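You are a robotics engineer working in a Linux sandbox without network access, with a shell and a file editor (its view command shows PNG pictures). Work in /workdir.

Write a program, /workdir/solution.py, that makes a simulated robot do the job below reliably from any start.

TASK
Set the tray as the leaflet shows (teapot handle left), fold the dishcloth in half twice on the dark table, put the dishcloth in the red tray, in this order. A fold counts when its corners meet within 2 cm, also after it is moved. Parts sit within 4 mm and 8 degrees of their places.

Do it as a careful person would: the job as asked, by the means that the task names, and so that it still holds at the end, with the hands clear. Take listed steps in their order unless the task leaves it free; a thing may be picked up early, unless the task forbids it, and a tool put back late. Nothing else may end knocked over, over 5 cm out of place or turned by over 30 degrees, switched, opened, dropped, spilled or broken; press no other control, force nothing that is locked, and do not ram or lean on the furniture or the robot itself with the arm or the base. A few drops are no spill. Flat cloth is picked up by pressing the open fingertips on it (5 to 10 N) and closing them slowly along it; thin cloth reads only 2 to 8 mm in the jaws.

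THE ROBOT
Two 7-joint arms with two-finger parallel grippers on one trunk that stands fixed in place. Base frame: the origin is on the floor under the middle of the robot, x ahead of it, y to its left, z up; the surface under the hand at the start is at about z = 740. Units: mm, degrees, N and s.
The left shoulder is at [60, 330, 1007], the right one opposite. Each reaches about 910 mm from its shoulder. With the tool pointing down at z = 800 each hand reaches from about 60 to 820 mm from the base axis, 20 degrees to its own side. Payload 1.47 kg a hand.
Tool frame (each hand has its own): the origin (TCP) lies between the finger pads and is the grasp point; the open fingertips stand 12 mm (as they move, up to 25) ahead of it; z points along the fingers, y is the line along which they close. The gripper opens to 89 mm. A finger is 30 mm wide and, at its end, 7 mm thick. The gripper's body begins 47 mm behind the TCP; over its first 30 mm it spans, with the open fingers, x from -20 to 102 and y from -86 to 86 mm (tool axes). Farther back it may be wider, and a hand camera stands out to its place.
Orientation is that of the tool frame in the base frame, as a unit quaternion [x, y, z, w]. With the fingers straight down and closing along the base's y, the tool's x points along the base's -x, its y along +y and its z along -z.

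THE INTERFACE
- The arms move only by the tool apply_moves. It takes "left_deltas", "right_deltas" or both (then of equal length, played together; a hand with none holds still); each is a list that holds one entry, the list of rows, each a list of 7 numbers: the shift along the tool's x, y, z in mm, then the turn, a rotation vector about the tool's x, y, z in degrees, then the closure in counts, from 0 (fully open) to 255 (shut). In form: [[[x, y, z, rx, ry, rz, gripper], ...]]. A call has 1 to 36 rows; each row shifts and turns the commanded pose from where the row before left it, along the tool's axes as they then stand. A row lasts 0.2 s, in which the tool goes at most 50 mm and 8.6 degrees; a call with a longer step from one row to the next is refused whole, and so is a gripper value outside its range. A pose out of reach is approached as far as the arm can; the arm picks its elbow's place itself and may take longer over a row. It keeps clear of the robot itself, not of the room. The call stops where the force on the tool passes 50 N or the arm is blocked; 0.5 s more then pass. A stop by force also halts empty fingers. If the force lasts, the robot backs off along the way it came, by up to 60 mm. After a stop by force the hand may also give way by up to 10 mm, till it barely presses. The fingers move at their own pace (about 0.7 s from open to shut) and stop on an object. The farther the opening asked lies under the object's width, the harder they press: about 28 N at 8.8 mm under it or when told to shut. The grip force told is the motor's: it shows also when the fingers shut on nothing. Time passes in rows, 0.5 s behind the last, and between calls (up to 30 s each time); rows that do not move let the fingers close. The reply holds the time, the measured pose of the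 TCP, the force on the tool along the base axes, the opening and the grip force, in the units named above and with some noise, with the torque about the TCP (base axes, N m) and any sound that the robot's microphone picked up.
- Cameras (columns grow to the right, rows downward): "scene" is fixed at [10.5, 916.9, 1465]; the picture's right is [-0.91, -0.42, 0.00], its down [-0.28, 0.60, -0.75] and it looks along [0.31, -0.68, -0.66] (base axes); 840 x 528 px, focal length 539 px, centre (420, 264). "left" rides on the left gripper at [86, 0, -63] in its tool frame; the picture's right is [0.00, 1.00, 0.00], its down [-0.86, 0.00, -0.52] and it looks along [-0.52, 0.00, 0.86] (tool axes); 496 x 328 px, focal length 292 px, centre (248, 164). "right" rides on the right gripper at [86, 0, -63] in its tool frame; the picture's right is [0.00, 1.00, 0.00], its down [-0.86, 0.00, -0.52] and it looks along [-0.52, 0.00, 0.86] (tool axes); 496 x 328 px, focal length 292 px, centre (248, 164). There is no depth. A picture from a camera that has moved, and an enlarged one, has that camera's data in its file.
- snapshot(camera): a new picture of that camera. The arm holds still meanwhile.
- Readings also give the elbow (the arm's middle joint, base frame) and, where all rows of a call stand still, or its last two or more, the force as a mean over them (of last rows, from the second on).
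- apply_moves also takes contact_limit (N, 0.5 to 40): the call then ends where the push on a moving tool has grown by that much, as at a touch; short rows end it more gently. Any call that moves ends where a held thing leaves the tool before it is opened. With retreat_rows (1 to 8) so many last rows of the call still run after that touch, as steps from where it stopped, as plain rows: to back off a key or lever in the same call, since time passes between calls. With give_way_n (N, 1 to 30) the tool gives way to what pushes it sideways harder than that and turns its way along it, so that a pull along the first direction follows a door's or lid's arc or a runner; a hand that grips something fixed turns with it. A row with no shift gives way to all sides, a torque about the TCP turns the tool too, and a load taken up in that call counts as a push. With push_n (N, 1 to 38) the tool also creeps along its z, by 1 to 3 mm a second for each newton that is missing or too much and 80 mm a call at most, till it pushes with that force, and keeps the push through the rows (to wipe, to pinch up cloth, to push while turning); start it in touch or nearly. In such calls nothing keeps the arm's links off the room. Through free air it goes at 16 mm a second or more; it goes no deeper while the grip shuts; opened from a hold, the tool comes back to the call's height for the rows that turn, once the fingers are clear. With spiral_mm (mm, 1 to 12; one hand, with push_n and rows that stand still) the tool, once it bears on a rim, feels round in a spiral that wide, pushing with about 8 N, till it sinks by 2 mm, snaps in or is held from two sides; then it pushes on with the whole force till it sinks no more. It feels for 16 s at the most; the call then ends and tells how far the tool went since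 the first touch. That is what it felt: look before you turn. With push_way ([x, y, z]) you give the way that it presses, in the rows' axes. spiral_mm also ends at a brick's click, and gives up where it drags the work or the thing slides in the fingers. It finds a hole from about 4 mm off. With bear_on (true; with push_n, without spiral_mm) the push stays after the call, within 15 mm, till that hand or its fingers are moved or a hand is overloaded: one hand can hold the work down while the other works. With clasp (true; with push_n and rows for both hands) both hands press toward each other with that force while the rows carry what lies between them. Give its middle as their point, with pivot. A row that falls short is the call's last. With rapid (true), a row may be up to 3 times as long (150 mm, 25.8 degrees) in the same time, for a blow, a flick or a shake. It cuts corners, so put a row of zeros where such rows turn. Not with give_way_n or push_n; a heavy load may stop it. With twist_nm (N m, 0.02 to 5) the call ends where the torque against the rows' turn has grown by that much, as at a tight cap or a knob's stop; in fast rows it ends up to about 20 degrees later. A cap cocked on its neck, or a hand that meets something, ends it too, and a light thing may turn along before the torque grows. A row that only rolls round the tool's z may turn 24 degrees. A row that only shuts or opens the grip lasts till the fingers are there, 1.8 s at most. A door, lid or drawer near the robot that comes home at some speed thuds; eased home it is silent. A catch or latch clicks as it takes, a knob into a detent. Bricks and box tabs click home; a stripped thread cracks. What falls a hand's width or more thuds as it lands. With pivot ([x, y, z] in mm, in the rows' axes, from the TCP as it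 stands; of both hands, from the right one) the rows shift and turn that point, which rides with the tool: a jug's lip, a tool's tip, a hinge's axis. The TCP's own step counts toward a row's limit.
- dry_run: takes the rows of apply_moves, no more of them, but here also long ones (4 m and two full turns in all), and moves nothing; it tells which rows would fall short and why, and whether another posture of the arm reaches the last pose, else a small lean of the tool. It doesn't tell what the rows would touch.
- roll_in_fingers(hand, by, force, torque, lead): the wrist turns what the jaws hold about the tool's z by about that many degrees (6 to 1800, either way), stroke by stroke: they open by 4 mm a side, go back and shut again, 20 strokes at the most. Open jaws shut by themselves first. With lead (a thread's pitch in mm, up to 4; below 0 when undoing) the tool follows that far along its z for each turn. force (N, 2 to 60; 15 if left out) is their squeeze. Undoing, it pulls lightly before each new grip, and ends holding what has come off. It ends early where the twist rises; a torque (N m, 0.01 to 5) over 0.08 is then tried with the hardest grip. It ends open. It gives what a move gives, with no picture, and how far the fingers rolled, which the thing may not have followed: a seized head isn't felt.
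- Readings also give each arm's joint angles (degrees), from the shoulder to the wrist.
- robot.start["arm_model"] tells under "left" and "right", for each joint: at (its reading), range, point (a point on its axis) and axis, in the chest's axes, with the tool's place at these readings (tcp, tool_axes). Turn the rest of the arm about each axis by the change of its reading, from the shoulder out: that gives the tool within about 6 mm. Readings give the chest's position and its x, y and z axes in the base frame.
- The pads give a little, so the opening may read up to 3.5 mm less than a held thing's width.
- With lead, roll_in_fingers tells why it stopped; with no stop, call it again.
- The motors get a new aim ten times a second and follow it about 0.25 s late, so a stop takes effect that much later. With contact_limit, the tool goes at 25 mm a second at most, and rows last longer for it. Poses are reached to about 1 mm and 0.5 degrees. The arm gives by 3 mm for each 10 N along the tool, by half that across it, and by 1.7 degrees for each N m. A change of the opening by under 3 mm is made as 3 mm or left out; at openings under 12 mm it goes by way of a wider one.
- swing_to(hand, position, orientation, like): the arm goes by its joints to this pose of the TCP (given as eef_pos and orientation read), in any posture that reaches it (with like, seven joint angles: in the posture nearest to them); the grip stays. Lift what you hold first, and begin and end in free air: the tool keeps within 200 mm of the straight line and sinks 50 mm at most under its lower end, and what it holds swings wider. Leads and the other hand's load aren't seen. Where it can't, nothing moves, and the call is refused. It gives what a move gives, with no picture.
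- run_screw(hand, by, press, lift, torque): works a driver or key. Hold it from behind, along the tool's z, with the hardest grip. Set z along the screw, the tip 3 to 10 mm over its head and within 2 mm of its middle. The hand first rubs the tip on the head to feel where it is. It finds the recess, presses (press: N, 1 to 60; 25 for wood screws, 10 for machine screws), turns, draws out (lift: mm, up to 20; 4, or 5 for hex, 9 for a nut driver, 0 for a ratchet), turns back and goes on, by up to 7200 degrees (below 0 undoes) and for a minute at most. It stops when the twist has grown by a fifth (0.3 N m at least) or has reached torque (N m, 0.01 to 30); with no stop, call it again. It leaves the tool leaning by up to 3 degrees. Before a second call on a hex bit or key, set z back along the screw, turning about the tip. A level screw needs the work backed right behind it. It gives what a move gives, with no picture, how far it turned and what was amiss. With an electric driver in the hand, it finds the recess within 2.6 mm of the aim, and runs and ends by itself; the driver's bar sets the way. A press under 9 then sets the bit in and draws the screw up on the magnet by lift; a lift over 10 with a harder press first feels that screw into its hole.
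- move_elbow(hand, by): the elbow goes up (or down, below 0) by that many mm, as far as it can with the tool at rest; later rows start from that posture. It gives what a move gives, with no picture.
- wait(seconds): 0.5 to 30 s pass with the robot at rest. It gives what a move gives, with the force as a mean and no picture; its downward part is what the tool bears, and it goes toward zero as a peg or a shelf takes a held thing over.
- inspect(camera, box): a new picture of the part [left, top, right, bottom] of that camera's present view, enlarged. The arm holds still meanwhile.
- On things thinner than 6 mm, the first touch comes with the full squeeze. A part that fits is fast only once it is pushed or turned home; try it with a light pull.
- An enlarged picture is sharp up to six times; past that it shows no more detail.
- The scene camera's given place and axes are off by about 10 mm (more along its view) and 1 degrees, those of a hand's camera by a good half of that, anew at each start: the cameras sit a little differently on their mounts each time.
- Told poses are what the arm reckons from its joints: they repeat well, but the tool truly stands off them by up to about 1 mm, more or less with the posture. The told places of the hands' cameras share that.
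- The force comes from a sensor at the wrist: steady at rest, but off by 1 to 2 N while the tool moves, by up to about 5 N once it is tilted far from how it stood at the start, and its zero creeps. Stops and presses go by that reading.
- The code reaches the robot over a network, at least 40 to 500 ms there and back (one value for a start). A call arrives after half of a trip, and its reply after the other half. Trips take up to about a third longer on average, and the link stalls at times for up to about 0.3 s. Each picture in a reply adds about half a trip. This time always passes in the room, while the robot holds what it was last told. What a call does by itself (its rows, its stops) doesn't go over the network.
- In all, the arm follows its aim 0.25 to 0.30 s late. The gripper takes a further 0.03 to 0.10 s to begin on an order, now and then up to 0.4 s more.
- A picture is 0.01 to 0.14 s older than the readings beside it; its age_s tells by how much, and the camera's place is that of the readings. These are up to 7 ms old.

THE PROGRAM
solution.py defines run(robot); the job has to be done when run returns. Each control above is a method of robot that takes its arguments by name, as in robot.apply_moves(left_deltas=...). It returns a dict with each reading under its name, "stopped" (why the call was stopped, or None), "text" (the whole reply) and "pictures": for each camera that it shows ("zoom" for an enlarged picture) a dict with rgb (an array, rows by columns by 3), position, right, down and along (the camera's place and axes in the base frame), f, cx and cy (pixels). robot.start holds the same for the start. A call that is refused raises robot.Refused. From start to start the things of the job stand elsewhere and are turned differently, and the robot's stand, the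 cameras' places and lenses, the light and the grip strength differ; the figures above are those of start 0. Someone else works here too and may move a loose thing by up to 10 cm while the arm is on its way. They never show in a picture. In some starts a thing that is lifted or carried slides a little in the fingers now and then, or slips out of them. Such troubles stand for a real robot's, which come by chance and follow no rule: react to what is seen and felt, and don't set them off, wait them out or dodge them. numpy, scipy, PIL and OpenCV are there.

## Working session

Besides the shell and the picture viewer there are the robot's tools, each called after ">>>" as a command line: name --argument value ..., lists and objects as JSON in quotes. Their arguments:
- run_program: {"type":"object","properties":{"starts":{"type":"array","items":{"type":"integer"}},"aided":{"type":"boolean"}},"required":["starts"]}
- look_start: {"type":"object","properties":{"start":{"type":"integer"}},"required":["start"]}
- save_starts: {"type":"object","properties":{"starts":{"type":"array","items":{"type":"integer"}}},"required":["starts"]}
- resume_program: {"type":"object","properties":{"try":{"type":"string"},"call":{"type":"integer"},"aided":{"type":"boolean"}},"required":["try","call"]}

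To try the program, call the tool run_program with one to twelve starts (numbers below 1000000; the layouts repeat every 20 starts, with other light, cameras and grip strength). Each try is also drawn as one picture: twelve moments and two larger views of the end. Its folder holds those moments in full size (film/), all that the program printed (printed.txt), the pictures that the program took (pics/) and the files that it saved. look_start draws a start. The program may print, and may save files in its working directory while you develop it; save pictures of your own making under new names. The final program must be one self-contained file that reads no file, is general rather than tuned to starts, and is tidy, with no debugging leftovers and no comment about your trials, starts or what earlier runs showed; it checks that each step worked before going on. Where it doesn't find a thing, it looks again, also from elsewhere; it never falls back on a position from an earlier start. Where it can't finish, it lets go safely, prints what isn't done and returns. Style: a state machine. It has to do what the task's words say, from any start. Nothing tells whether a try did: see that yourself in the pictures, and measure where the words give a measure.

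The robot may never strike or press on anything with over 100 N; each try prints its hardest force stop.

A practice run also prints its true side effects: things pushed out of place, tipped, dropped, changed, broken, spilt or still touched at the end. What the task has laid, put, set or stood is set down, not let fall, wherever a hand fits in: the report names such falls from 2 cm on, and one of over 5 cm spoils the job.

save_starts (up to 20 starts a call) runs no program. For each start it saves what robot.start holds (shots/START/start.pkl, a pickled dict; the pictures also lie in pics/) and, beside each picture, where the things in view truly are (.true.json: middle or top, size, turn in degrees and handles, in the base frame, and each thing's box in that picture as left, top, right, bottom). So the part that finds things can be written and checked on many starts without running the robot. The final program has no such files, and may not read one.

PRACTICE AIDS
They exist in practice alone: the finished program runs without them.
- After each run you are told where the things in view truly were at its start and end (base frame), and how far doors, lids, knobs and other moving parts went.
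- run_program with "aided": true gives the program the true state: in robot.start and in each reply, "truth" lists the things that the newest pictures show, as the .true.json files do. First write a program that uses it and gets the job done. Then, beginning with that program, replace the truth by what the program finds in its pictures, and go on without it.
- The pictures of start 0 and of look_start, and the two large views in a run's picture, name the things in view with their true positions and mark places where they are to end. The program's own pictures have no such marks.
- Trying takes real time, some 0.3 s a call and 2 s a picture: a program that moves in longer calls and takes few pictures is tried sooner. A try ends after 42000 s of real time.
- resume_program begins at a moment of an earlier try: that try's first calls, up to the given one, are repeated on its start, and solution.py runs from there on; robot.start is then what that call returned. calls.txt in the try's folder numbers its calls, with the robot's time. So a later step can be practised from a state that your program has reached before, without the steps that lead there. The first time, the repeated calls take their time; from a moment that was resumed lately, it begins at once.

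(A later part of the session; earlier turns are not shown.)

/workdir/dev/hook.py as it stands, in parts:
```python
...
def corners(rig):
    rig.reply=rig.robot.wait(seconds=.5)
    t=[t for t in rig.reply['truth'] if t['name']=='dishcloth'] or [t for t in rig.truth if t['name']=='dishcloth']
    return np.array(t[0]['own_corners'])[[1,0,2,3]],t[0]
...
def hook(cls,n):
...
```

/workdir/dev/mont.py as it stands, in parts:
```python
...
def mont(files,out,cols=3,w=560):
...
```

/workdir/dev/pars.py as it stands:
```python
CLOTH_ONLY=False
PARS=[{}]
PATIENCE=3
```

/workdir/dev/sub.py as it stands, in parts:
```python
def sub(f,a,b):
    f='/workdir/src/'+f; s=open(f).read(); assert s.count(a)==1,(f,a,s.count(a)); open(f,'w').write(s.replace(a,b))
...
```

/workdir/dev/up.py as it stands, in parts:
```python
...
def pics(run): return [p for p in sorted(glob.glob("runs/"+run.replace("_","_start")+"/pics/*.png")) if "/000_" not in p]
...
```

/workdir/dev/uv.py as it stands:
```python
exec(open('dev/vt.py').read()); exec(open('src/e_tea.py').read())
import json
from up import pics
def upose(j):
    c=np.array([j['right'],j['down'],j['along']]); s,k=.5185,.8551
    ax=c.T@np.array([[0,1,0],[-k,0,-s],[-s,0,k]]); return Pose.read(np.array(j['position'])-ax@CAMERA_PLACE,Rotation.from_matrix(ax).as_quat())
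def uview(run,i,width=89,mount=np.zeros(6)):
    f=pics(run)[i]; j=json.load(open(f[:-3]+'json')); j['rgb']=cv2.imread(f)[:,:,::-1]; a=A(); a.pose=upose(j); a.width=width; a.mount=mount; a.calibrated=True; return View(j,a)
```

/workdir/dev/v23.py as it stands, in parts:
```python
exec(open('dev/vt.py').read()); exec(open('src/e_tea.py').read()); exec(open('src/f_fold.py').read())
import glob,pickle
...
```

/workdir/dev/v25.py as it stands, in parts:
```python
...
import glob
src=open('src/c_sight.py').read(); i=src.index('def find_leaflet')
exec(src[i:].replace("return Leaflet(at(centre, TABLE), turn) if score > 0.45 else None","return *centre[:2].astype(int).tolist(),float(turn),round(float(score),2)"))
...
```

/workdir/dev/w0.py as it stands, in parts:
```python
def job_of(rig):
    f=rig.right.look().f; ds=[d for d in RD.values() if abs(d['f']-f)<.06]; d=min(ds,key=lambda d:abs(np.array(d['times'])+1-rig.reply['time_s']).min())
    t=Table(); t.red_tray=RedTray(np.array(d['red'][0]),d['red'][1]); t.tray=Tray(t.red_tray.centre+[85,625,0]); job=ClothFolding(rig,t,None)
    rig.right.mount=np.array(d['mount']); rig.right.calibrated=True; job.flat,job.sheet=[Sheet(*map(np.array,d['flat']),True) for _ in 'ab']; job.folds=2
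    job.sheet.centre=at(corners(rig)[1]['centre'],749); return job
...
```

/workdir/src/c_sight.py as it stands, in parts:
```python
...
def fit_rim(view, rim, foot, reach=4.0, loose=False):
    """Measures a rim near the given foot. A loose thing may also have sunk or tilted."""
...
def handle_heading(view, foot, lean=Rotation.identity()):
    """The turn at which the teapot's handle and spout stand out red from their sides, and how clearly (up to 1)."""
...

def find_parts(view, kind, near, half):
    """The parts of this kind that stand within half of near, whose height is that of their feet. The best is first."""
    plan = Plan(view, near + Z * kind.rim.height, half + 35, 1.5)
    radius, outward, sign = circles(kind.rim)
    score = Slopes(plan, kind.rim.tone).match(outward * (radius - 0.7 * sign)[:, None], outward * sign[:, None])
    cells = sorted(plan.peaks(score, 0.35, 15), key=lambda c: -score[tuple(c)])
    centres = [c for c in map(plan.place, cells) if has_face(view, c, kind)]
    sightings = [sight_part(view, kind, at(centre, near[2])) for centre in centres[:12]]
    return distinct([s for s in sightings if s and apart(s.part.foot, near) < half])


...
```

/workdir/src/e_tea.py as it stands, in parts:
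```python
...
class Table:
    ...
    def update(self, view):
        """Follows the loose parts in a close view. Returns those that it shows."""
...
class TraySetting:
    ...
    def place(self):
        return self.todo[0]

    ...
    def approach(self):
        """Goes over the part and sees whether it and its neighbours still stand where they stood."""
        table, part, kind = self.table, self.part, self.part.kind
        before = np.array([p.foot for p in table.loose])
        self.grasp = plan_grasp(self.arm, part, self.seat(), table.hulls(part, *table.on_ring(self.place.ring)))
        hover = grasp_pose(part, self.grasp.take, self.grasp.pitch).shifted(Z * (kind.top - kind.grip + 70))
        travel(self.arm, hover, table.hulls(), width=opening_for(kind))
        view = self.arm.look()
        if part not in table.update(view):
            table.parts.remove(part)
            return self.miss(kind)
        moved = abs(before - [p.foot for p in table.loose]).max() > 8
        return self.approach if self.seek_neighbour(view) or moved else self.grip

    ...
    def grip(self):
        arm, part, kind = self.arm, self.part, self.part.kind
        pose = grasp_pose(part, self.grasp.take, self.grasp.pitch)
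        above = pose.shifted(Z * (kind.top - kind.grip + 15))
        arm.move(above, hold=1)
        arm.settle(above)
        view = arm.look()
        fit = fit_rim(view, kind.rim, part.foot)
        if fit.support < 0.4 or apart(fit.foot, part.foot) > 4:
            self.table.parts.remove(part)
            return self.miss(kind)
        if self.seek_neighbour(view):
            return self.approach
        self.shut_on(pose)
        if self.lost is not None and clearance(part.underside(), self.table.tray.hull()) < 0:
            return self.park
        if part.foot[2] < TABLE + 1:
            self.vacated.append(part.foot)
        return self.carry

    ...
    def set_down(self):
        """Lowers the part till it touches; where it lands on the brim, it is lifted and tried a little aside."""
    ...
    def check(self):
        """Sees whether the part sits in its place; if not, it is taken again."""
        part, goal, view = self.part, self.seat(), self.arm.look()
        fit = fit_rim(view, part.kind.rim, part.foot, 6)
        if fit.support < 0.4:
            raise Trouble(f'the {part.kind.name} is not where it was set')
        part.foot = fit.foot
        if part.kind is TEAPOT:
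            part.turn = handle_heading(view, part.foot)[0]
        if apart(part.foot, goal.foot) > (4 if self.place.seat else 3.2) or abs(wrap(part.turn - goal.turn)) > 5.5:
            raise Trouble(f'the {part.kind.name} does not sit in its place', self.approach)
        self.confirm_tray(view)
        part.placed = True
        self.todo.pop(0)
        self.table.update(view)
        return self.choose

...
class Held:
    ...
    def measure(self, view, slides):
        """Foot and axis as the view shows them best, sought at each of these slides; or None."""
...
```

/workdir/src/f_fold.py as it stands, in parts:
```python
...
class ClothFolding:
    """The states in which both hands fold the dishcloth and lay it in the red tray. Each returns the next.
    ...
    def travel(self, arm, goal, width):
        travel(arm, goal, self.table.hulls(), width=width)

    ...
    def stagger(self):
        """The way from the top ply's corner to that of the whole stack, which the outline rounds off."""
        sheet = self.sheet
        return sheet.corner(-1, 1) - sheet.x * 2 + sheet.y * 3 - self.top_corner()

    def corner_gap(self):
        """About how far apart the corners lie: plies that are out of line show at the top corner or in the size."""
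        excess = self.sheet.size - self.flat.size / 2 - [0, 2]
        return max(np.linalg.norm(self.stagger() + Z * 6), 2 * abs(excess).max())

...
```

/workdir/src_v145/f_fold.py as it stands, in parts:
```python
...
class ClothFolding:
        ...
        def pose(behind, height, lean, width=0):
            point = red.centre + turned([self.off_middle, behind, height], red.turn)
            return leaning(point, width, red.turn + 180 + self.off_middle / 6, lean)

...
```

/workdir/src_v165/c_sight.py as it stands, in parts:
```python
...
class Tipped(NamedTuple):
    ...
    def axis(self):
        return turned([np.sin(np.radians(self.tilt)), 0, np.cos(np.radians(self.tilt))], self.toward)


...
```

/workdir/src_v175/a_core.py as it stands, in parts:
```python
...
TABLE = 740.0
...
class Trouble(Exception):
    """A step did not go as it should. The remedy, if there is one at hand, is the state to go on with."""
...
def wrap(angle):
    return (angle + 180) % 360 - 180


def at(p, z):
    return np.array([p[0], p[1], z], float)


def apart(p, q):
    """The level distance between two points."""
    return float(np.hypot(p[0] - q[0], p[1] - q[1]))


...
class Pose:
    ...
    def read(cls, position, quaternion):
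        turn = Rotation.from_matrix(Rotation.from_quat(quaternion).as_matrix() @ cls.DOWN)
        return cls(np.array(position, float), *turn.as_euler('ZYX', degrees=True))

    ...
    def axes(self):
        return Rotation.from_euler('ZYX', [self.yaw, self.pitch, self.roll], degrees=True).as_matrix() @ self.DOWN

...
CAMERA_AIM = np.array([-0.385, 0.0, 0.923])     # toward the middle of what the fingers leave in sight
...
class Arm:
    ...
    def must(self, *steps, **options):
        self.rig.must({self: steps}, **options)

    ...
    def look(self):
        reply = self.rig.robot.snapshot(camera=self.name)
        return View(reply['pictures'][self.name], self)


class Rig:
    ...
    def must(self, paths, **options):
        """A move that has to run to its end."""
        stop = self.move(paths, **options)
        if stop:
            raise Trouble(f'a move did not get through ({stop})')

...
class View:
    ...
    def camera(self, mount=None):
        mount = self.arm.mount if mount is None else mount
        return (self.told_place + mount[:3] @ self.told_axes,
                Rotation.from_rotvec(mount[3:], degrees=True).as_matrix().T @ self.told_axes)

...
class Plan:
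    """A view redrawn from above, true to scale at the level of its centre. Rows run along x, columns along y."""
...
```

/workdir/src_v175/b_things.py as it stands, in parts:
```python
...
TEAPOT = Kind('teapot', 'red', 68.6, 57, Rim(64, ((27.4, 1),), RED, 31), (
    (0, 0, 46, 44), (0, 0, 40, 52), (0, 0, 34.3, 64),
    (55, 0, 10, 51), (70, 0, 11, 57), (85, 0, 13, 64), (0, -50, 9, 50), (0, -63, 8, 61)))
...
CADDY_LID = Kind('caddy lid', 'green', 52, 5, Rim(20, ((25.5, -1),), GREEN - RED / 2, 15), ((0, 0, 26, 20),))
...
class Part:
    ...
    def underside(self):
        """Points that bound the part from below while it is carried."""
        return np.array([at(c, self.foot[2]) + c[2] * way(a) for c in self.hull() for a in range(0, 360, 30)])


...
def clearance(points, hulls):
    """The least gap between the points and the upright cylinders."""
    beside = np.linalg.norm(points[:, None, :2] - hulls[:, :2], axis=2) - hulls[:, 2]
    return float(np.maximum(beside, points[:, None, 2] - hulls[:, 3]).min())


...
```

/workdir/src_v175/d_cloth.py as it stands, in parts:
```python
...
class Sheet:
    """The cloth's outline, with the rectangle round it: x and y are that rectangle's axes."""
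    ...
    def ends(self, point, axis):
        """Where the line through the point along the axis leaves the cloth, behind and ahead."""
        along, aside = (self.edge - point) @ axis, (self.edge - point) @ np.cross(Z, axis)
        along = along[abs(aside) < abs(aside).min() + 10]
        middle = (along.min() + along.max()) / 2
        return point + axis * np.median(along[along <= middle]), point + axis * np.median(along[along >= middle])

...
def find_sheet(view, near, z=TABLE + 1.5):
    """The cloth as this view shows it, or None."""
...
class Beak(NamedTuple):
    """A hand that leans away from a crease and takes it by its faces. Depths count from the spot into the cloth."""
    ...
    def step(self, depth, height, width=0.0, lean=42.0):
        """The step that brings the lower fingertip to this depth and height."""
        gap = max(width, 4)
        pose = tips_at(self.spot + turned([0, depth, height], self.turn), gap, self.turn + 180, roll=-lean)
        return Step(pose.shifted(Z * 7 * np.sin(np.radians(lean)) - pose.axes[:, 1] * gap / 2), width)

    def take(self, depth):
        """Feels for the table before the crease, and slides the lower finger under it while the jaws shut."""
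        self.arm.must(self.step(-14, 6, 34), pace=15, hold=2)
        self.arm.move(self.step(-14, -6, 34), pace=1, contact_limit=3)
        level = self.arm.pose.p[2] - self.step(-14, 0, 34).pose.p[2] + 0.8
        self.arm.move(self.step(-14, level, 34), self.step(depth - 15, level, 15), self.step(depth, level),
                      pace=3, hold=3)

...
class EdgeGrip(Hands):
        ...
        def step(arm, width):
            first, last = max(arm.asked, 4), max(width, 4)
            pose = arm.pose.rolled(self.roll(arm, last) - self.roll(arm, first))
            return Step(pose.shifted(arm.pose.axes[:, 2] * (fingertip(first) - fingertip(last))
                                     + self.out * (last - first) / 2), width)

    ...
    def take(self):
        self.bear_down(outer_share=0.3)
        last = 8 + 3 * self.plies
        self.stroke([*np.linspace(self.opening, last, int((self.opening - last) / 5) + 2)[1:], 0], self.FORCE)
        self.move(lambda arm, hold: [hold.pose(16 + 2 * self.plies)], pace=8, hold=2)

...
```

View /workdir/dev/a.png

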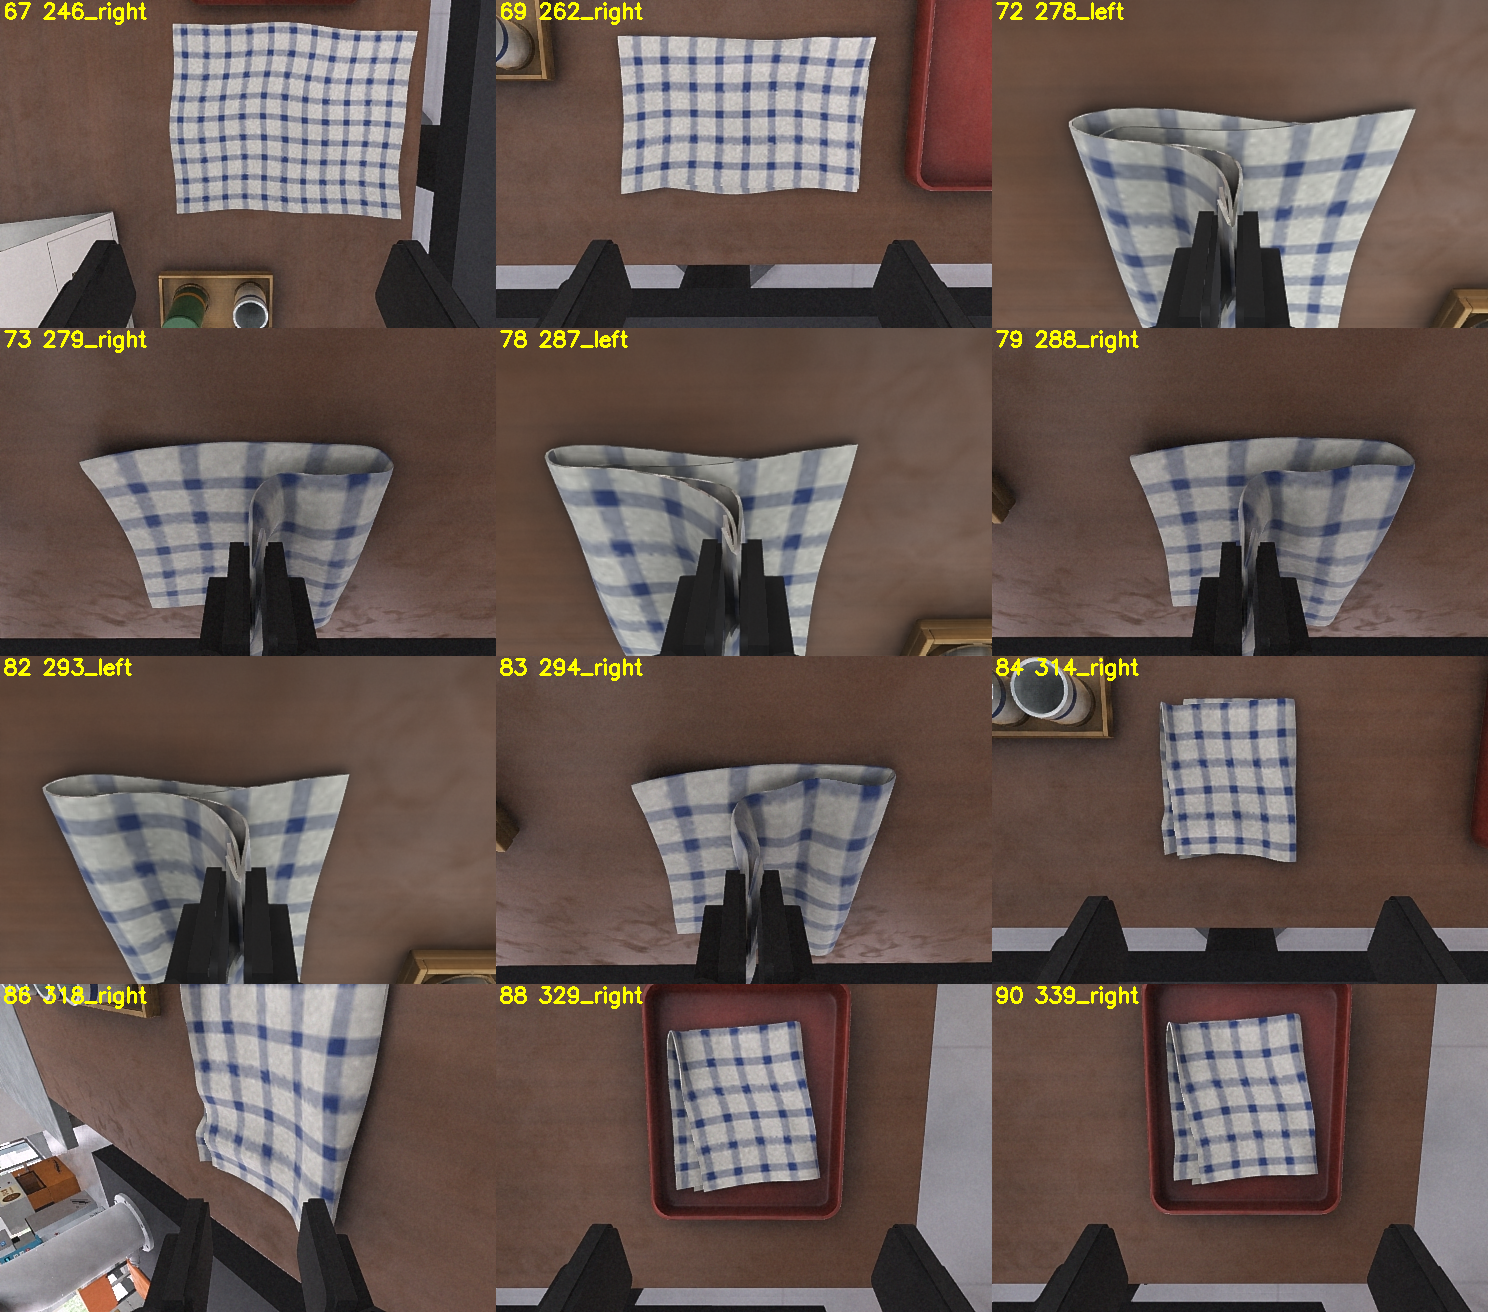

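```bash
cd /workdir && python3 - <<'E'
import sys; sys.path.insert(0,'dev')
from sub import *
sub('c_sight.py','''def find_parts(view, kind, near, half):''','''def is_askew(view, part):
    """Whether the part shows in about its place, but tilted."""
    fit = fit_rim(view, part.kind.rim, part.foot, 6, loose=True)
    return part.kind is not CADDY_LID and fit.support > 0.9 and np.hypot(*fit.axis[:2]) > np.radians(3)


def find_parts(view, kind, near, half):''')
sub('c_sight.py','''    """Whether the part shows in about its place, but tilted."""''','''    """Whether the part shows in about its place, but tilted. The caddy lid's rim is too faint to tell."""''')
sub('e_tea.py','''        if part not in table.update(view):
            table.parts.remove(part)''','''        if part not in table.update(view) and not is_askew(view, part):
            table.parts.remove(part)''')
sub('e_tea.py','''        fit = fit_rim(view, kind.rim, part.foot)
        if fit.support < 0.4 or apart(fit.foot, part.foot) > 4:''','''        fit, askew = fit_rim(view, kind.rim, part.foot), is_askew(view, part)
        if fit.support < 0.4 and not askew or apart(fit.foot, part.foot) > 4:''')
sub('e_tea.py','''        if self.lost is not None and clearance(part.underside()''','''        if askew or self.lost is not None and clearance(part.underside()''')
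sub('e_tea.py','''        fit = fit_rim(view, part.kind.rim, part.foot, 6)
        if fit.support < 0.4:
            raise Trouble(f'the {part.kind.name} is not where it was set')
        part.foot = fit.foot
        if part.kind is TEAPOT:
            part.turn = handle_heading(view, part.foot)[0]
        if apart(part.foot, goal.foot) > (4 if self.place.seat else 3.2) or abs(wrap(part.turn - goal.turn)) > 5.5:
''','''        fit, askew = fit_rim(view, part.kind.rim, part.foot, 6), is_askew(view, part)
        if fit.support < 0.4 and not askew:
            raise Trouble(f'the {part.kind.name} is not where it was set')
        part.foot = fit.foot
        if part.kind is TEAPOT:
            part.turn = handle_heading(view, part.foot)[0]
        is_off = apart(part.foot, goal.foot) > (4 if self.place.seat else 3.2)
        if askew or is_off or abs(wrap(part.turn - goal.turn)) > 5.5:
''')
E
cat dev/mk4.py dev/ww.sh dev/w0.py
```

```text
# register unaided runs for resuming in the cloth stage
exec(open('dev/uv.py').read())
import os
D=eval(open('dev/rd4.txt').read()) if os.path.exists('dev/rd4.txt') else {}
for r in sys.argv[1:]:
    P=pics(r); I=[i for i,p in enumerate(P) if 'right' in p]; a=A(); a.mount=np.zeros(6); a.calibrated=False
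    def V(k):
        v=uview(r,I[k]); v.arm=a; return v
    def aim(v):
        p,_=v.camera(); d=v.pose.axes@CAMERA_AIM; return p+d*(TABLE-p[2])/d[2]
    near=find_sheet(V(0),aim(V(0))).centre; calibrate_on_cloth(a,[V(1),V(2),V(3)],near); calibrate_on_cloth(a,[V(k) for k in(1,2,3,4)],near)
    red=find_red_tray(V(5),aim(V(5))); s=next(s for s in (find_sheet(V(k),aim(V(k))) for k in (6,7,8,9)) if s and s.whole)
    j=json.load(open(P[I[0]][:-3]+'json'))
    D[r]=dict(times=[float(l.split()[1]) for l in open(f"runs/{r.replace('_','_start')}/calls.txt") if 'snapshot' in l][-30:],f=j['f'],mount=a.mount.tolist(),red=(red.centre.tolist(),red.turn),flat=(s.edge[::2].round(1).tolist(),s.squares.round(1).tolist()))
    print(r,a.mount.round(1),red,s.size.round())
open('dev/rd4.txt','w').write(repr(D))
cd /workdir; (cat src/[a-g]_*.py dev/devtools.py dev/pars.py dev/hook.py dev/w0.py; printf "RD="; cat dev/rd4.txt; echo; echo "def exp(rig):"; echo "    job=job_of(rig); L,R=rig.left,rig.right; $1") > solution.py; python3 -c "import solution"
def job_of(rig):
    f=rig.right.look().f; ds=[d for d in RD.values() if abs(d['f']-f)<.06]; d=min(ds,key=lambda d:abs(np.array(d['times'])+1-rig.reply['time_s']).min())
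    t=Table(); t.red_tray=RedTray(np.array(d['red'][0]),d['red'][1]); t.tray=Tray(t.red_tray.centre+[85,625,0]); job=ClothFolding(rig,t,None)
    rig.right.mount=np.array(d['mount']); rig.right.calibrated=True; job.flat,job.sheet=[Sheet(*map(np.array,d['flat']),True) for _ in 'ab']; job.folds=2
    job.sheet.centre=at(corners(rig)[1]['centre'],749); return job
def go(state,until=None):
    job=state.__self__; n=0
    while state and state.__name__!=until and n<3:
        try: state=state()
        except Trouble as e: state=e.remedy or job.recover; n+=1
def see(job,tag,h=14):
    s=job.measure(job.sheet.centre,330,h); rep(job.rig,tag); log(' st',*job.stagger()[:2].round(),'gap',int(job.corner_gap())); shot(LAST['right'],s.centre,125,tag)
def slide(job,by,F,back=30):
    s,R=job.sheet,job.right; h=Hold(job.top_corner()+s.x*38-s.y*back,s.turn+90); H=Hands(job.rig,{R:h})
    job.travel(R,h.pose(50,30),30); H.move(lambda a,h:[h.pose(18,30)],pace=5,contact_limit=6,hold=2); H.press(F,12); z=R.pose.p[2]-h.pose(0,30).p[2]
    H.move(lambda a,h:[a.pose.shifted(s.y*by)],pace=3,hold=1,push_n=F,bear_on=True); H.rise(60); log('z',z); see(job,'sl%d'%F)
def draw(job,by,F=6,up=10,back=25,w=44):
    s,R=job.sheet,job.right; h=Hold(job.top_corner()+s.x*38-s.y*back,s.turn+90); H=Hands(job.rig,{R:h})
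    job.travel(R,h.pose(50,w),w); H.move(lambda a,h:[h.pose(18,w)],pace=5,contact_limit=6,hold=2); H.press(F,10)
    H.rub([*np.linspace(w,14,5)[1:],0],F); low=R.pose; log('w',R.width); rep(job.rig,' p')
    R.move(low.shifted(Z*up),low.shifted(Z*up+s.y*by),low.shifted(Z*2+s.y*by),pace=4,hold=1); rep(job.rig,' m')
    H.press(4,5); H.rub(np.linspace(14,w,5),4); H.rise(60); see(job,'dr')
def run(robot):
    import traceback
    rig=Rig(robot); rig.truth=[]; rig.reply=robot.wait(seconds=.5)
    for a in (rig.left,rig.right): a.asked=a.width
    try: exp(rig)
    except Exception: log(traceback.format_exc()[-350:])
    finally: dump()
```

```bash
cd /workdir && python3 dev/mk4.py 175_228 175_235 175_220 175_221 175_227 175_232 175_233 175_234 175_238 175_239 175_242 >/dev/null; cat > dev/v30.py <<'E'
exec(open('dev/uv.py').read()); exec(open('src/f_fold.py').read())
from mont import mont
D=eval(open('dev/rd4.txt').read()); ims=[]
for r in sys.argv[1:]:
    d=D[r]; P=pics(r); job=ClothFolding.__new__(ClothFolding); job.flat=Sheet(*map(np.array,d['flat']),True); print(r,job.flat.size.round(),end=' ')
    for i,p in enumerate(P):
        if 'right' not in p: continue
        v=uview(r,i,89,np.array(d['mount'])); c,_=v.camera(); a=v.pose.axes@CAMERA_AIM; t=c+a*(TABLE-c[2])/a[2]
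        if abs(np.linalg.norm(t-c)-330)<6:
            intray=apart(t,d['red'][0])<60
            s=job.sheet=find_sheet(v,t,TABLE+(14 if intray else 9))
            print('|',i,'T'*int(intray),s.size.astype(int),np.round([job.stagger()@s.x,job.stagger()@s.y]).astype(int),int(job.corner_gap()),end=' ')
            pl=Plan(v,s.centre,115,0.7); im=np.ascontiguousarray(pl.rgb[::-1,::-1,::-1].astype(np.uint8)); cv2.putText(im,f'{r} {i}',(3,15),0,.5,(0,255,255),1); ims.append(im)
    print()
mont(ims,'dev/a.png',6,300)
E
python3 dev/v30.py 175_228 175_235 175_220 175_221 175_227 175_232 175_233 175_234 175_238 175_239 175_242
```

```text
175_228 [354. 282.] | 69  [172 279] [-13  15] 272 | 88 T [172 158] [ 1 29] 31 | 90 T [171 158] [2 6] 30 
175_235 [180. 284.] | 82  [177 147] [10 14] 174 | 83  [175 150] [-28 -12] 172 | 86  [175 148] [10 11] 170 | 87  [174 148] [-8  7] 169 | 90  [172 147] [-18   5] 164 | 91  [171 149] [-13   3] 164 | 95 T [175 148] [9 9] 171 | 97 T [172 147] [9 9] 165 
175_220 [357. 284.] 
175_221 [342. 273.] | 85  [177 145] [-8 18] 20 | 86  [178 143] [-5 13] 15 | 90 T [173 141] [-7 13] 15 | 92 T [175 143] [-7 12] 15 
175_227 [176. 288.] | 87  [177 140] [4 6] 178 | 91 T [171 141] [5 7] 167 | 93 T [172 140] [5 7] 169 
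175_232 [355. 282.] | 70  [171 279] [-14  14] 274 
175_233 [356. 283.] | 90  [176 141] [-10  15] 19 | 93  [174 142] [-8 16] 18 | 94  [174 143] [-10  15] 18 | 97  [175 141] [-8 15] 18 | 98  [174 143] [-9 14] 18 | 102 T [174 142] [-7 16] 18 | 104 T [173 143] [-9 15] 18 
175_234 [356. 283.] 
175_238 [354. 281.] 
175_239 [355. 282.] 
175_242 [355. 282.] | 123  [175 143] [-5 12] 14 | 127 T [171 140] [-7 12] 14 | 129 T [172 139] [-6 12] 15 
```

View /workdir/dev/a.png

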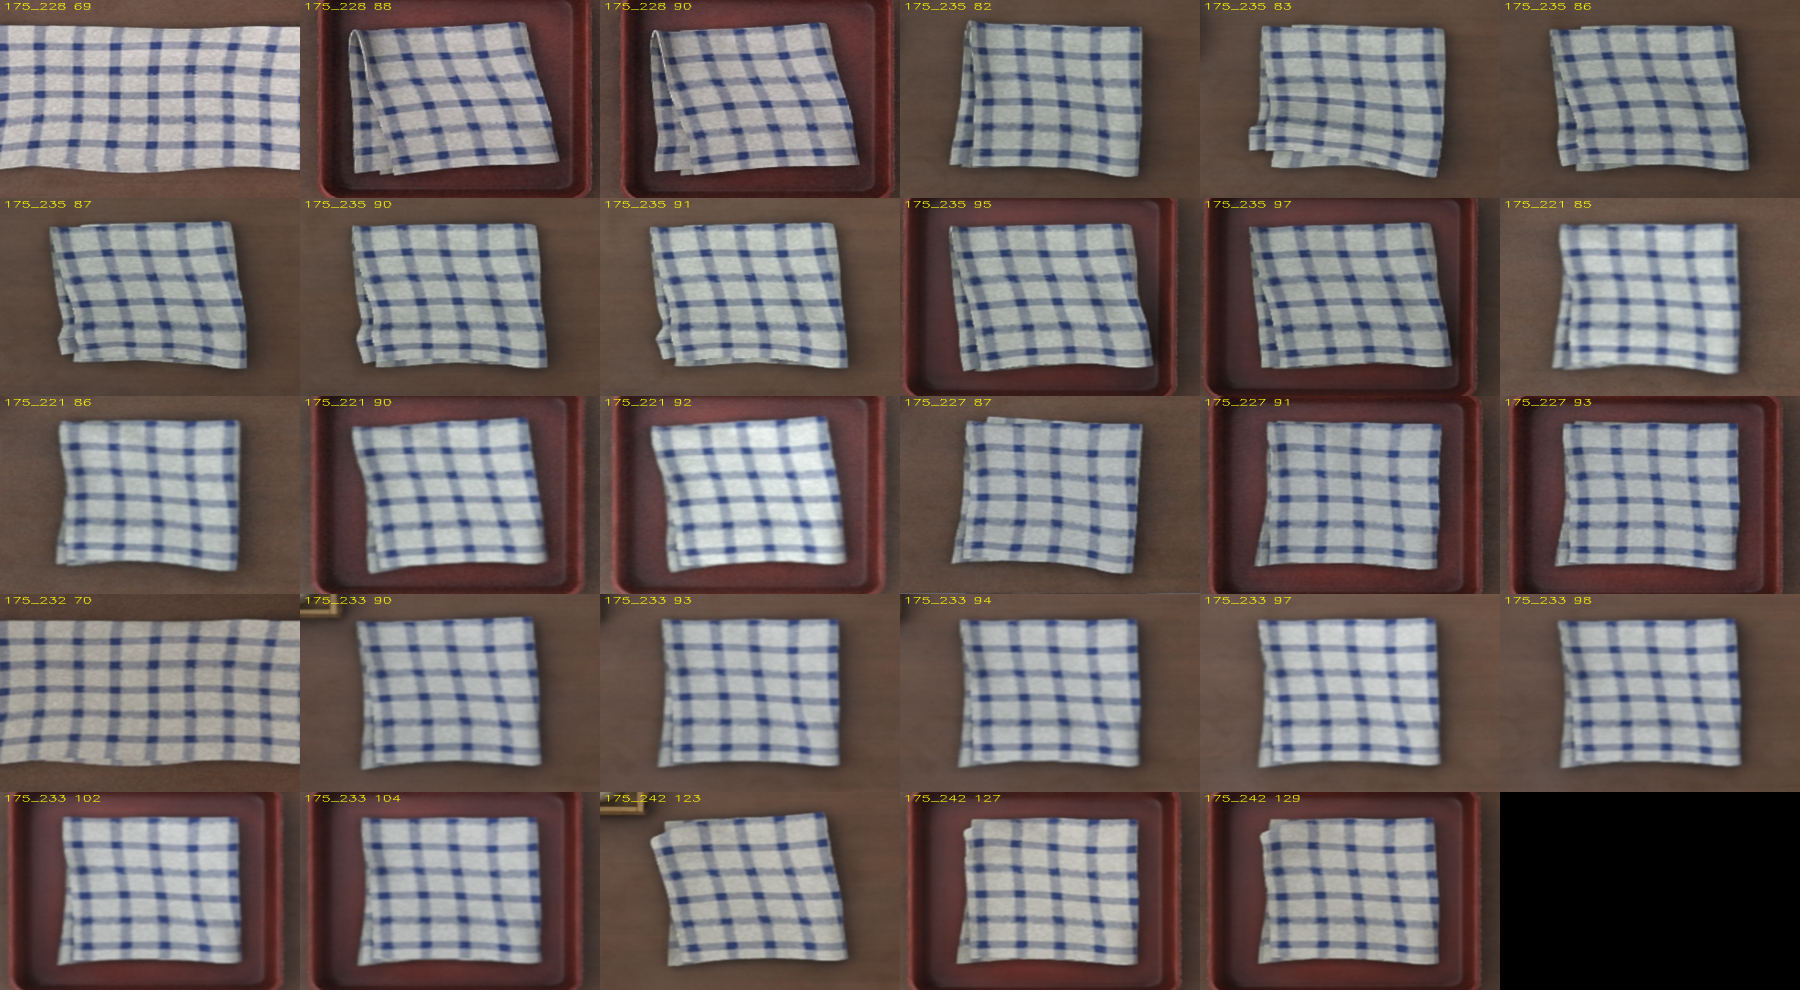

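```bash
cd /workdir && sed -n '310,328p' runs/175_start228/calls.txt | tr '\n' ';'; cat dev/hook.py | head -80; sh dev/ww.sh "go(job.check_stack)"
```

```text
KINDS={'clay teapot':TEAPOT,'tea strainer':STRAINER,'teapot lid':TEAPOT_LID,'green tea caddy':CADDY,'caddy lid':CADDY_LID,'tasting cup':CUP}
G={}
def tfoot(t):
    f=at(t['centre'],t['foot_top_z'][0]); return f+turned([12.8,26.7,0],t['yaw']) if t['name']=='clay teapot' else f
def terr(rig,part):
    T=[t for t in rig.truth or [] if KINDS.get(t['name']) is part.kind]
    if not T: return None
    t=min(T,key=lambda t:apart(tfoot(t),part.foot)); return np.round(part.foot-tfoot(t),1).tolist()+([round(wrap(part.turn-t['yaw']+90))] if part.kind is TEAPOT else [])+[t.get('tilt')]
def corners(rig):
    rig.reply=rig.robot.wait(seconds=.5)
    t=[t for t in rig.reply['truth'] if t['name']=='dishcloth'] or [t for t in rig.truth if t['name']=='dishcloth']
    return np.array(t[0]['own_corners'])[[1,0,2,3]],t[0]
def rep(rig,tag):
    c,t=corners(rig); d=np.linalg.norm(c[:,None]-c,axis=2); d2=np.linalg.norm((c[:,None]-c)[...,:2],axis=2)
    mv='' if 'NL' not in G or np.linalg.norm(c[1]-G['NL'])>60 else '(%d %d)'%tuple((c[1]-G['NL'])[:2]); G['NL']=c[1]
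    log(tag+mv,'|'.join(' '.join(str(int(round(v))) for v in q) for q in c[[0,2,3]]-c[1]),*(('max',int(d.max()),int(d2.max())) if tag[0]!=' ' else ())); return c
ZS=[]
def shot(view,c,half,label):
    p=Plan(view,c,half,half/120); im=np.ascontiguousarray((p.rgb*(.4+.6*p.seen[...,None]))[::-1,::-1,::-1][:240,:240]).astype(np.uint8)
    cv2.putText(im,label,(3,18),0,.6,(0,255,255),2); ZS.append(im); cv2.imwrite('z.png',np.hstack(ZS))
LAST={}
_look2=Arm.look
def look2(self,label=''):
    import inspect as I
    LAST[self.name]=v=_look2(self,label or I.stack()[1].function); return v
Arm.look=look2
_fc=corner_slide
CS=[]
def corner_slide(view,near,x,y):
    c=_fc(view,near,x,y); CS.append(c); return c
_cs=cloth_share
def cloth_share(view,*a):
    c=_cs(view,*a); log(' w',view.arm.width,view.arm.rig.right.width,'sh',int(100*c)); return c
_gb=EdgeGrip.give_back
def gb(self):
    log(' BAD',self.rig.left.width,self.rig.right.width); self.rig.left.look('bad'); self.rig.right.look('bad'); _gb(self)
EdgeGrip.give_back=gb
NOTE=rep
RV=[]
def REVIEW(part,fits,ring):
    RV.append((min(f.support for f in fits),apart(np.mean([f.foot for f in fits],0),ring),apart(fits[0].foot,fits[-1].foot)))
_mv2=Rig.move; PUTS=[]
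def move2(self,paths,*a,**k):
    s=_mv2(self,paths,*a,**k)
    if k.get('contact_limit')==5: PUTS.append(round(self.left.pose.p[2]-paths[self.left][0].p[2]-16))
    if G.get('state')=='smooth':
        G['n']+=1
        pass
    return s
Rig.move=move2
def after(job,n):
    table=job.table; rig=job.rig if hasattr(job,'rig') else job.arm.rig; L,R=rig.left,rig.right
    if n=='grip': G['f0']=job.held.foot
    if n=='carry':
        e=terr(rig,job.held.now())
        if e and (np.linalg.norm(e[:3])>2.8 or e[-1]>2) or (G['f0']!=job.held.foot).any(): log('slide',job.part.kind.name,len(META),job.held.foot-G['f0'],'err',e)
    if n=='check':
        e=terr(rig,replace(job.part,foot=at(min((table.tray.ring(k) for k in range(6)),key=lambda r:apart(r,job.part.foot)),job.part.foot[2]),turn=90))
        if e and (np.linalg.norm(e[:3])>2.8 or e[-1]>1): log('off',job.part.kind.name,e)
    if n=='take_stack': log(' bw',R.width)
    if n=='lay_in_tray': rep(rig,' laid')
    if n=='review': log('TEA',int(rig.reply['time_s']))
    if n=='check_double': c,_=corners(rig); G['NL']=c[1]; log('e1',(c[:2]-c[2:]).astype(int)[:,:2].ravel().tolist(),job.sheet.size.round())
    
    if n=='turn_over' and CS:
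        k=np.array([[99]*3 if c is None else c for c in CS]); CS.clear(); log(' cr',*k[1::4,1].round(),'/',*k[3::4,1].round(),*(['lost',*np.nonzero(k[::2,1]==99)[0]] if (k[::2,1]==99).any() else [])); rep(rig,' down')
    if n in('check_stack','check_in_tray'):
        c=rep(rig,n[-5:].upper()); s=job.sheet; log(' sz',*s.size.round(),'st',*job.stagger()[:2].round(),'gap',int(job.corner_gap())); shot(LAST['right'],s.centre,125,n[-5:])
def hook(cls,n):
    import functools,traceback
    f=getattr(cls,n)
    @functools.wraps(f)
    def g(job):
        G['state']=n; G['n']=0; rig=job.rig if hasattr(job,'rig') else job.arm.rig
        if n=='survey' and CLOTH_ONLY:
            t=job.table; hl=t.hulls; t.hulls=lambda *a,**k:np.vstack([hl(*a,**k),[[t.tray.centre[0]-150,t.tray.centre[1]-60,130,815]]]); rig.left.go_to_rest(); job.todo=[]; return job.then
        try: r=f(job)
        except Trouble as e:
            log('TROUBLE',n,str(e)[:90],int(rig.reply['time_s']),'pic',len(META),rig.left.width,rig.right.width,(job.part and terr(rig,job.part)) if cls is TraySetting else job.sheet and job.sheet.size)
            if cls is ClothFolding and job.sheet:
```

>>> resume_program --try "175_start228" --call 314 --aided true

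```text
refused: call: 1 to 297 in that try
```

```bash
cd /workdir && cat > dev/cn.sh <<'E'
grep snapshot /workdir/runs/$(echo $1 | sed s/_/_start/)/calls.txt | sed -n "$(($2+1))p"
E
sh dev/cn.sh 175_228 84; sh dev/cn.sh 175_228 83; sh dev/cn.sh 175_228 90;  sh dev/cn.sh 175_228 69; sh dev/cn.sh 175_235 82; sh dev/cn.sh 175_242 87
```

```text
272 509.7 s snapshot
254 467.6 s snapshot
295 570.5 s snapshot
224 429.8 s snapshot
265 466.7 s snapshot
282 540.1 s snapshot
```

>>> resume_program --try "175_start228" --call 272 --aided true

```text
start 228: the program ran to its end; ended at 675 s after 71 calls; force stops 0; side effects: none; picture: runs/176_start228/film.png
truly, at the start (base frame, mm): clay teapot middle [324.0, 327.0, 772.0], turned -3.0 degrees; tea strainer middle [302.0, 192.0, 758.0], turned 75.0 degrees; teapot lid middle [299.0, 106.0, 756.0], turned 96.0 degrees; green tea caddy middle [401.0, 210.0, 775.0], turned 91.0 degrees; caddy lid middle [417.0, 93.0, 750.0], turned -84.0 degrees; tasting cup middle [323.0, 465.0, 765.0], turned 72.0 degrees; tasting cup middle [492.0, 542.0, 765.0], turned -27.0 degrees; tasting cup middle [629.0, 555.0, 765.0], turned 134.0 degrees; tasting cup middle [429.0, 456.0, 765.0], turned -8.0 degrees; dishcloth middle [425.0, -88.0, 741.0], its own corners [[251.0, 57.0, 741.0], [248.0, -217.0, 741.0], [591.0, -227.0, 741.0], [594.0, 47.0, 742.0]], 100% lying open; dark table top [580.0, 50.0, 740.0], turned -90.0 degrees; towel basket top [450.0, -350.0, 745.0], turned -90.0 degrees; red tray middle [450.0, -350.0, 755.0], turned -90.0 degrees; bamboo tea tray middle [535.0, 275.0, 748.0], turned -90.0 degrees
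truly, at the end (base frame, mm): clay teapot middle [581.0, 321.0, 780.0], turned 178.0 degrees; teapot lid middle [569.0, 295.0, 823.0], turned 135.0 degrees; green tea caddy middle [575.0, 186.0, 783.0], turned 71.0 degrees; caddy lid middle [576.0, 186.0, 814.0], turned -115.0 degrees; tasting cup middle [482.0, 242.0, 773.0], turned -57.0 degrees; tasting cup middle [482.0, 307.0, 773.0], turned 74.0 degrees; tasting cup middle [482.0, 371.0, 773.0], turned 144.0 degrees; tasting cup middle [483.0, 178.0, 773.0], turned -48.0 degrees; dishcloth middle [451.0, -348.0, 749.0], its own corners [[364.0, -281.0, 748.0], [374.0, -281.0, 755.0], [371.0, -293.0, 753.0], [373.0, -286.0, 746.0]], 27% lying open; dark table top [580.0, 50.0, 740.0], turned -90.0 degrees; towel basket top [450.0, -350.0, 745.0], turned -90.0 degrees; red tray middle [450.0, -350.0, 755.0], turned -90.0 degrees; bamboo tea tray middle [535.0, 275.0, 748.0], turned -90.0 degrees; tea tray leaflet middle [762.0, 263.0, 873.0], turned -84.0 degrees
```

```bash
cd /workdir && cat runs/176_start228/printed.txt; ls runs/176_start228; cat dev/ts.sh; sh dev/ts.sh 176
```

```text
calls.txt
film
film.png
log.txt
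meta.pkl
pics
printed.txt
solution.py
z.png
for d in /workdir/runs/$1_start*; do printf -- "--- ${d##*start}"; cut -c1-700 $d/log.txt | tr -d ',' | sed 's/-0\.0 /0 /g; s/\.0\b//g' | awk '/^ /{printf "%s",$0;next}{printf "\n%s",$0}END{print ""}' | tr -s ' '; done
--- 228
STACK 7 13 11|5 1 5|9 -3 -2 max 20 16 sz 176 150 st 11 9 gap 176 bw 7.2
STACK(-5 -26) 5 6 9|4 -9 7|10 -2 -1 max 15 15 sz 176 146 st 8 10 gap 175 bw 4.4
STACK(0 -29) 5 3 10|1 -12 6|10 -3 -1 max 16 15 sz 175 144 st 12 9 gap 174 bw 4.4 laid 6 -1 9|3 -13 7|8 -5 -2
_TRAY(1 1) 10 0 7|7 -12 5|9 -5 -2 max 14 13 sz 175 141 st 5 6 gap 174
```

View /workdir/runs/176_start228/z.png

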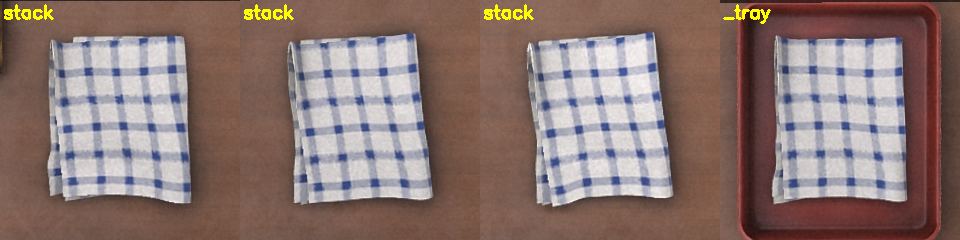

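```bash
cd /workdir && python3 - <<'E'
D=eval(open('dev/rd4.txt').read())
for k,d in D.items(): print(k,round(d['f'],2),end='; ')
E
cat > dev/ww.sh <<'E'
cd /workdir; (cat src/[a-g]_*.py dev/devtools.py dev/pars.py dev/hook.py dev/w0.py; printf "RD="; cat dev/rd4.txt; echo; [ -n "$2" ] && echo "RD={k:RD[k] for k in '$2'.split()}"; echo "def exp(rig):"; echo "    job=job_of(rig); L,R=rig.left,rig.right; $1") > solution.py; python3 -c "import solution"
E
sh dev/ww.sh "job.settled=2; go(job.check_stack)" 175_228
```

```text
165_202 292.1; 165_207 292.1; 165_201 292.1; 166_202 292.1; 166_206 292.1; 145_37 292.1; 145_30 292.1; 144_90 292.1; 163_44 292.1; 175_228 292.1; 175_235 292.1; 175_220 292.1; 175_221 292.1; 175_227 292.1; 175_232 292.1; 175_233 292.1; 175_234 292.1; 175_238 292.1; 175_239 292.1; 175_242 292.1; 
```

>>> resume_program --try "175_start228" --call 272 --aided true

```text
start 228: the program ran to its end; ended at 579 s after 31 calls; force stops 0; side effects: none; picture: runs/177_start228/film.png
truly, at the start (base frame, mm): clay teapot middle [324.0, 327.0, 772.0], turned -3.0 degrees; tea strainer middle [302.0, 192.0, 758.0], turned 75.0 degrees; teapot lid middle [299.0, 106.0, 756.0], turned 96.0 degrees; green tea caddy middle [401.0, 210.0, 775.0], turned 91.0 degrees; caddy lid middle [417.0, 93.0, 750.0], turned -84.0 degrees; tasting cup middle [323.0, 465.0, 765.0], turned 72.0 degrees; tasting cup middle [492.0, 542.0, 765.0], turned -27.0 degrees; tasting cup middle [629.0, 555.0, 765.0], turned 134.0 degrees; tasting cup middle [429.0, 456.0, 765.0], turned -8.0 degrees; dishcloth middle [425.0, -88.0, 741.0], its own corners [[251.0, 57.0, 741.0], [248.0, -217.0, 741.0], [591.0, -227.0, 741.0], [594.0, 47.0, 742.0]],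 100% lying open; dark table top [580.0, 50.0, 740.0], turned -90.0 degrees; towel basket top [450.0, -350.0, 745.0], turned -90.0 degrees; red tray middle [450.0, -350.0, 755.0], turned -90.0 degrees; bamboo tea tray middle [535.0, 275.0, 748.0], turned -90.0 degrees
truly, at the end (base frame, mm): clay teapot middle [581.0, 321.0, 780.0], turned 178.0 degrees; tea strainer middle [569.0, 296.0, 796.0], turned 106.0 degrees; teapot lid middle [569.0, 295.0, 823.0], turned 135.0 degrees; green tea caddy middle [575.0, 186.0, 783.0], turned 71.0 degrees; caddy lid middle [576.0, 186.0, 814.0], turned -115.0 degrees; tasting cup middle [482.0, 242.0, 773.0], turned -57.0 degrees; tasting cup middle [482.0, 307.0, 773.0], turned 74.0 degrees; tasting cup middle [482.0, 371.0, 773.0], turned 144.0 degrees; tasting cup middle [483.0, 178.0, 773.0], turned -48.0 degrees; dishcloth middle [441.0, -350.0, 750.0], its own corners [[349.0, -303.0, 748.0], [348.0, -302.0, 754.0], [348.0, -318.0, 755.0], [358.0, -303.0, 746.0]], 28% lying open; dark table top [580.0, 50.0, 740.0], turned -90.0 degrees; towel basket top [450.0, -350.0, 745.0], turned -90.0 degrees; red tray middle [450.0, -350.0, 755.0], turned -90.0 degrees; bamboo tea tray middle [535.0, 275.0, 748.0], turned -90.0 degrees; tea tray leaflet middle [762.0, 263.0, 873.0], turned -84.0 degrees
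```

```bash
cd /workdir && sh dev/ts.sh 177; for r in $(ls runs | cut -c1-3 | uniq | awk '$1>=120 && $1<=174'); do sh dev/ts.sh $r 2>/dev/null; done | grep -A1 -E "bw [0-9.]+ laid" | grep -vE '^--' | sed -E 's/ sz.* bw/ bw/; s/\([-0-9 ]*\)//; s/ max ([0-9]+) [0-9]+/ m\1/' | awk '/^STACK/{print}' | sed -E 's/^STACK (.*) bw ([0-9.]+) laid (.*)/\2 : \1 -> \3/' | sort -n | uniq > dev/bw.txt; wc -l dev/bw.txt; cut -d: -f1 dev/bw.txt | tr '\n' ' '; echo; head -8 dev/bw.txt; tail -16 dev/bw.txt
```

```text
--- 228
STACK 7 13 11|5 1 5|9 -3 -2 max 20 16 sz 175 150 st -2 15 gap 16 bw 3.2 laid 1 0 8|0 -15 7|10 1 -2
_TRAY(6 2) -1 1 6|-1 -15 7|9 0 -2 max 20 18 sz 175 143 st -3 14 gap 15
17 dev/bw.txt
2.7  3.1  3.1  3.2  3.2  3.3  3.4  3.5  3.6  3.6  3.6  3.6  4  4  4.1  4.2  4.8  
2.7 : 5 19 5|6 -3 4|9 -4 -2 m24 -> 8 25 4|7 -4 6|8 -2 -2
3.1 : 6 3 8|0 -17 6|5 -8 -2 m20 -> 9 6 6|9 -13 8|7 -6 -2
3.1 : 7 -4 5|4 -14 6|9 -1 -2 m16 -> 6 -5 7|4 -16 7|8 -4 -2
3.2 : 11 -3 9|10 -20 4|10 -4 -2 m22 -> 9 -3 9|9 -19 7|8 -6 -2
3.2 : 5 -5 6|11 -12 7|10 -4 -2 m17 -> 5 -4 6|8 -13 9|9 -4 -2
3.3 : 6 5 4|4 -9 4|11 -2 -1 m14 -> 1 3 7|0 -12 6|10 -2 -2
3.4 : 2 -5 8|8 -11 7|13 -3 -1 m15 -> 4 -5 7|8 -12 10|12 -5 -2
3.5 : 10 3 7|9 -14 9|13 -3 -1 m18 -> 8 0 10|8 -17 11|10 -5 -2
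3.1 : 6 3 8|0 -17 6|5 -8 -2 m20 -> 9 6 6|9 -13 8|7 -6 -2
3.1 : 7 -4 5|4 -14 6|9 -1 -2 m16 -> 6 -5 7|4 -16 7|8 -4 -2
3.2 : 11 -3 9|10 -20 4|10 -4 -2 m22 -> 9 -3 9|9 -19 7|8 -6 -2
3.2 : 5 -5 6|11 -12 7|10 -4 -2 m17 -> 5 -4 6|8 -13 9|9 -4 -2
3.3 : 6 5 4|4 -9 4|11 -2 -1 m14 -> 1 3 7|0 -12 6|10 -2 -2
3.4 : 2 -5 8|8 -11 7|13 -3 -1 m15 -> 4 -5 7|8 -12 10|12 -5 -2
3.5 : 10 3 7|9 -14 9|13 -3 -1 m18 -> 8 0 10|8 -17 11|10 -5 -2
3.6 : 3 -3 8|4 -12 9|13 -3 -1 m16 -> 5 -4 7|5 -14 10|11 -4 -2
3.6 : 3 0 5|1 -12 7|11 -2 -2 m16 -> 4 -3 6|3 -13 8|9 -4 -2
3.6 : 4 -1 8|3 -10 8|12 -3 -1 m14 -> 5 -4 7|3 -14 11|10 -5 -2
3.6 : 4 -3 7|10 -12 5|11 -3 -2 m16 -> 6 -4 8|9 -14 8|10 -5 -2
4 : 16 14 3|11 2 7|8 -2 -2 m21 -> 16 4 5|12 -5 7|7 -4 -2
4 : 6 1 7|10 -13 4|12 1 -1 m16 -> 5 -3 9|8 -15 6|11 -4 -2
4.1 : 2 3 10|-2 -16 8|12 0 -1 m23 -> 4 -3 9|0 -20 7|10 -3 -2
4.2 : 12 6 4|11 -8 7|13 -3 -2 m15 -> 11 1 6|10 -12 8|8 -8 -2
4.8 : -8 -6 4|-7 -15 6|13 -3 -1 m24 -> -4 -8 6|-2 -17 8|12 -5 -2
```

```bash
cd /workdir && cat >> dev/w0.py <<'E'
def lag(c): return ((c[0]+c[1]-c[2]-c[3])/2)[1]
def bite(job,depth,dx=0,far=-20):
    s,R,rig=job.measure(job.sheet.centre,330,9),job.right,job.rig
    b=Beak(R,at(s.ends(s.centre+s.x*dx,s.y)[0],TABLE),s.turn); job.travel(R,b.step(-14,80,34).pose,34)
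    c0,_=corners(rig); b.take(depth); c1,_=corners(rig); w=R.width; R.look('took')
    R.must(b.step(10,58),pace=12,hold=1); R.look('up'); R.must(b.step(-5,42,lean=30),pace=12,hold=1); w2=R.width; b.set_down(far,7)
    c2=rep(rig,'B%d'%depth); log(' w',w,w2,'slid',*(c1-c0)[[3,1,0,2],1].round(),'lag',lag(c0),lag(c1),lag(c2))
E
sh dev/ww.sh "[bite(job,d) for d in (28,20,34,28)]" 175_228
```

```text
(no output)
```

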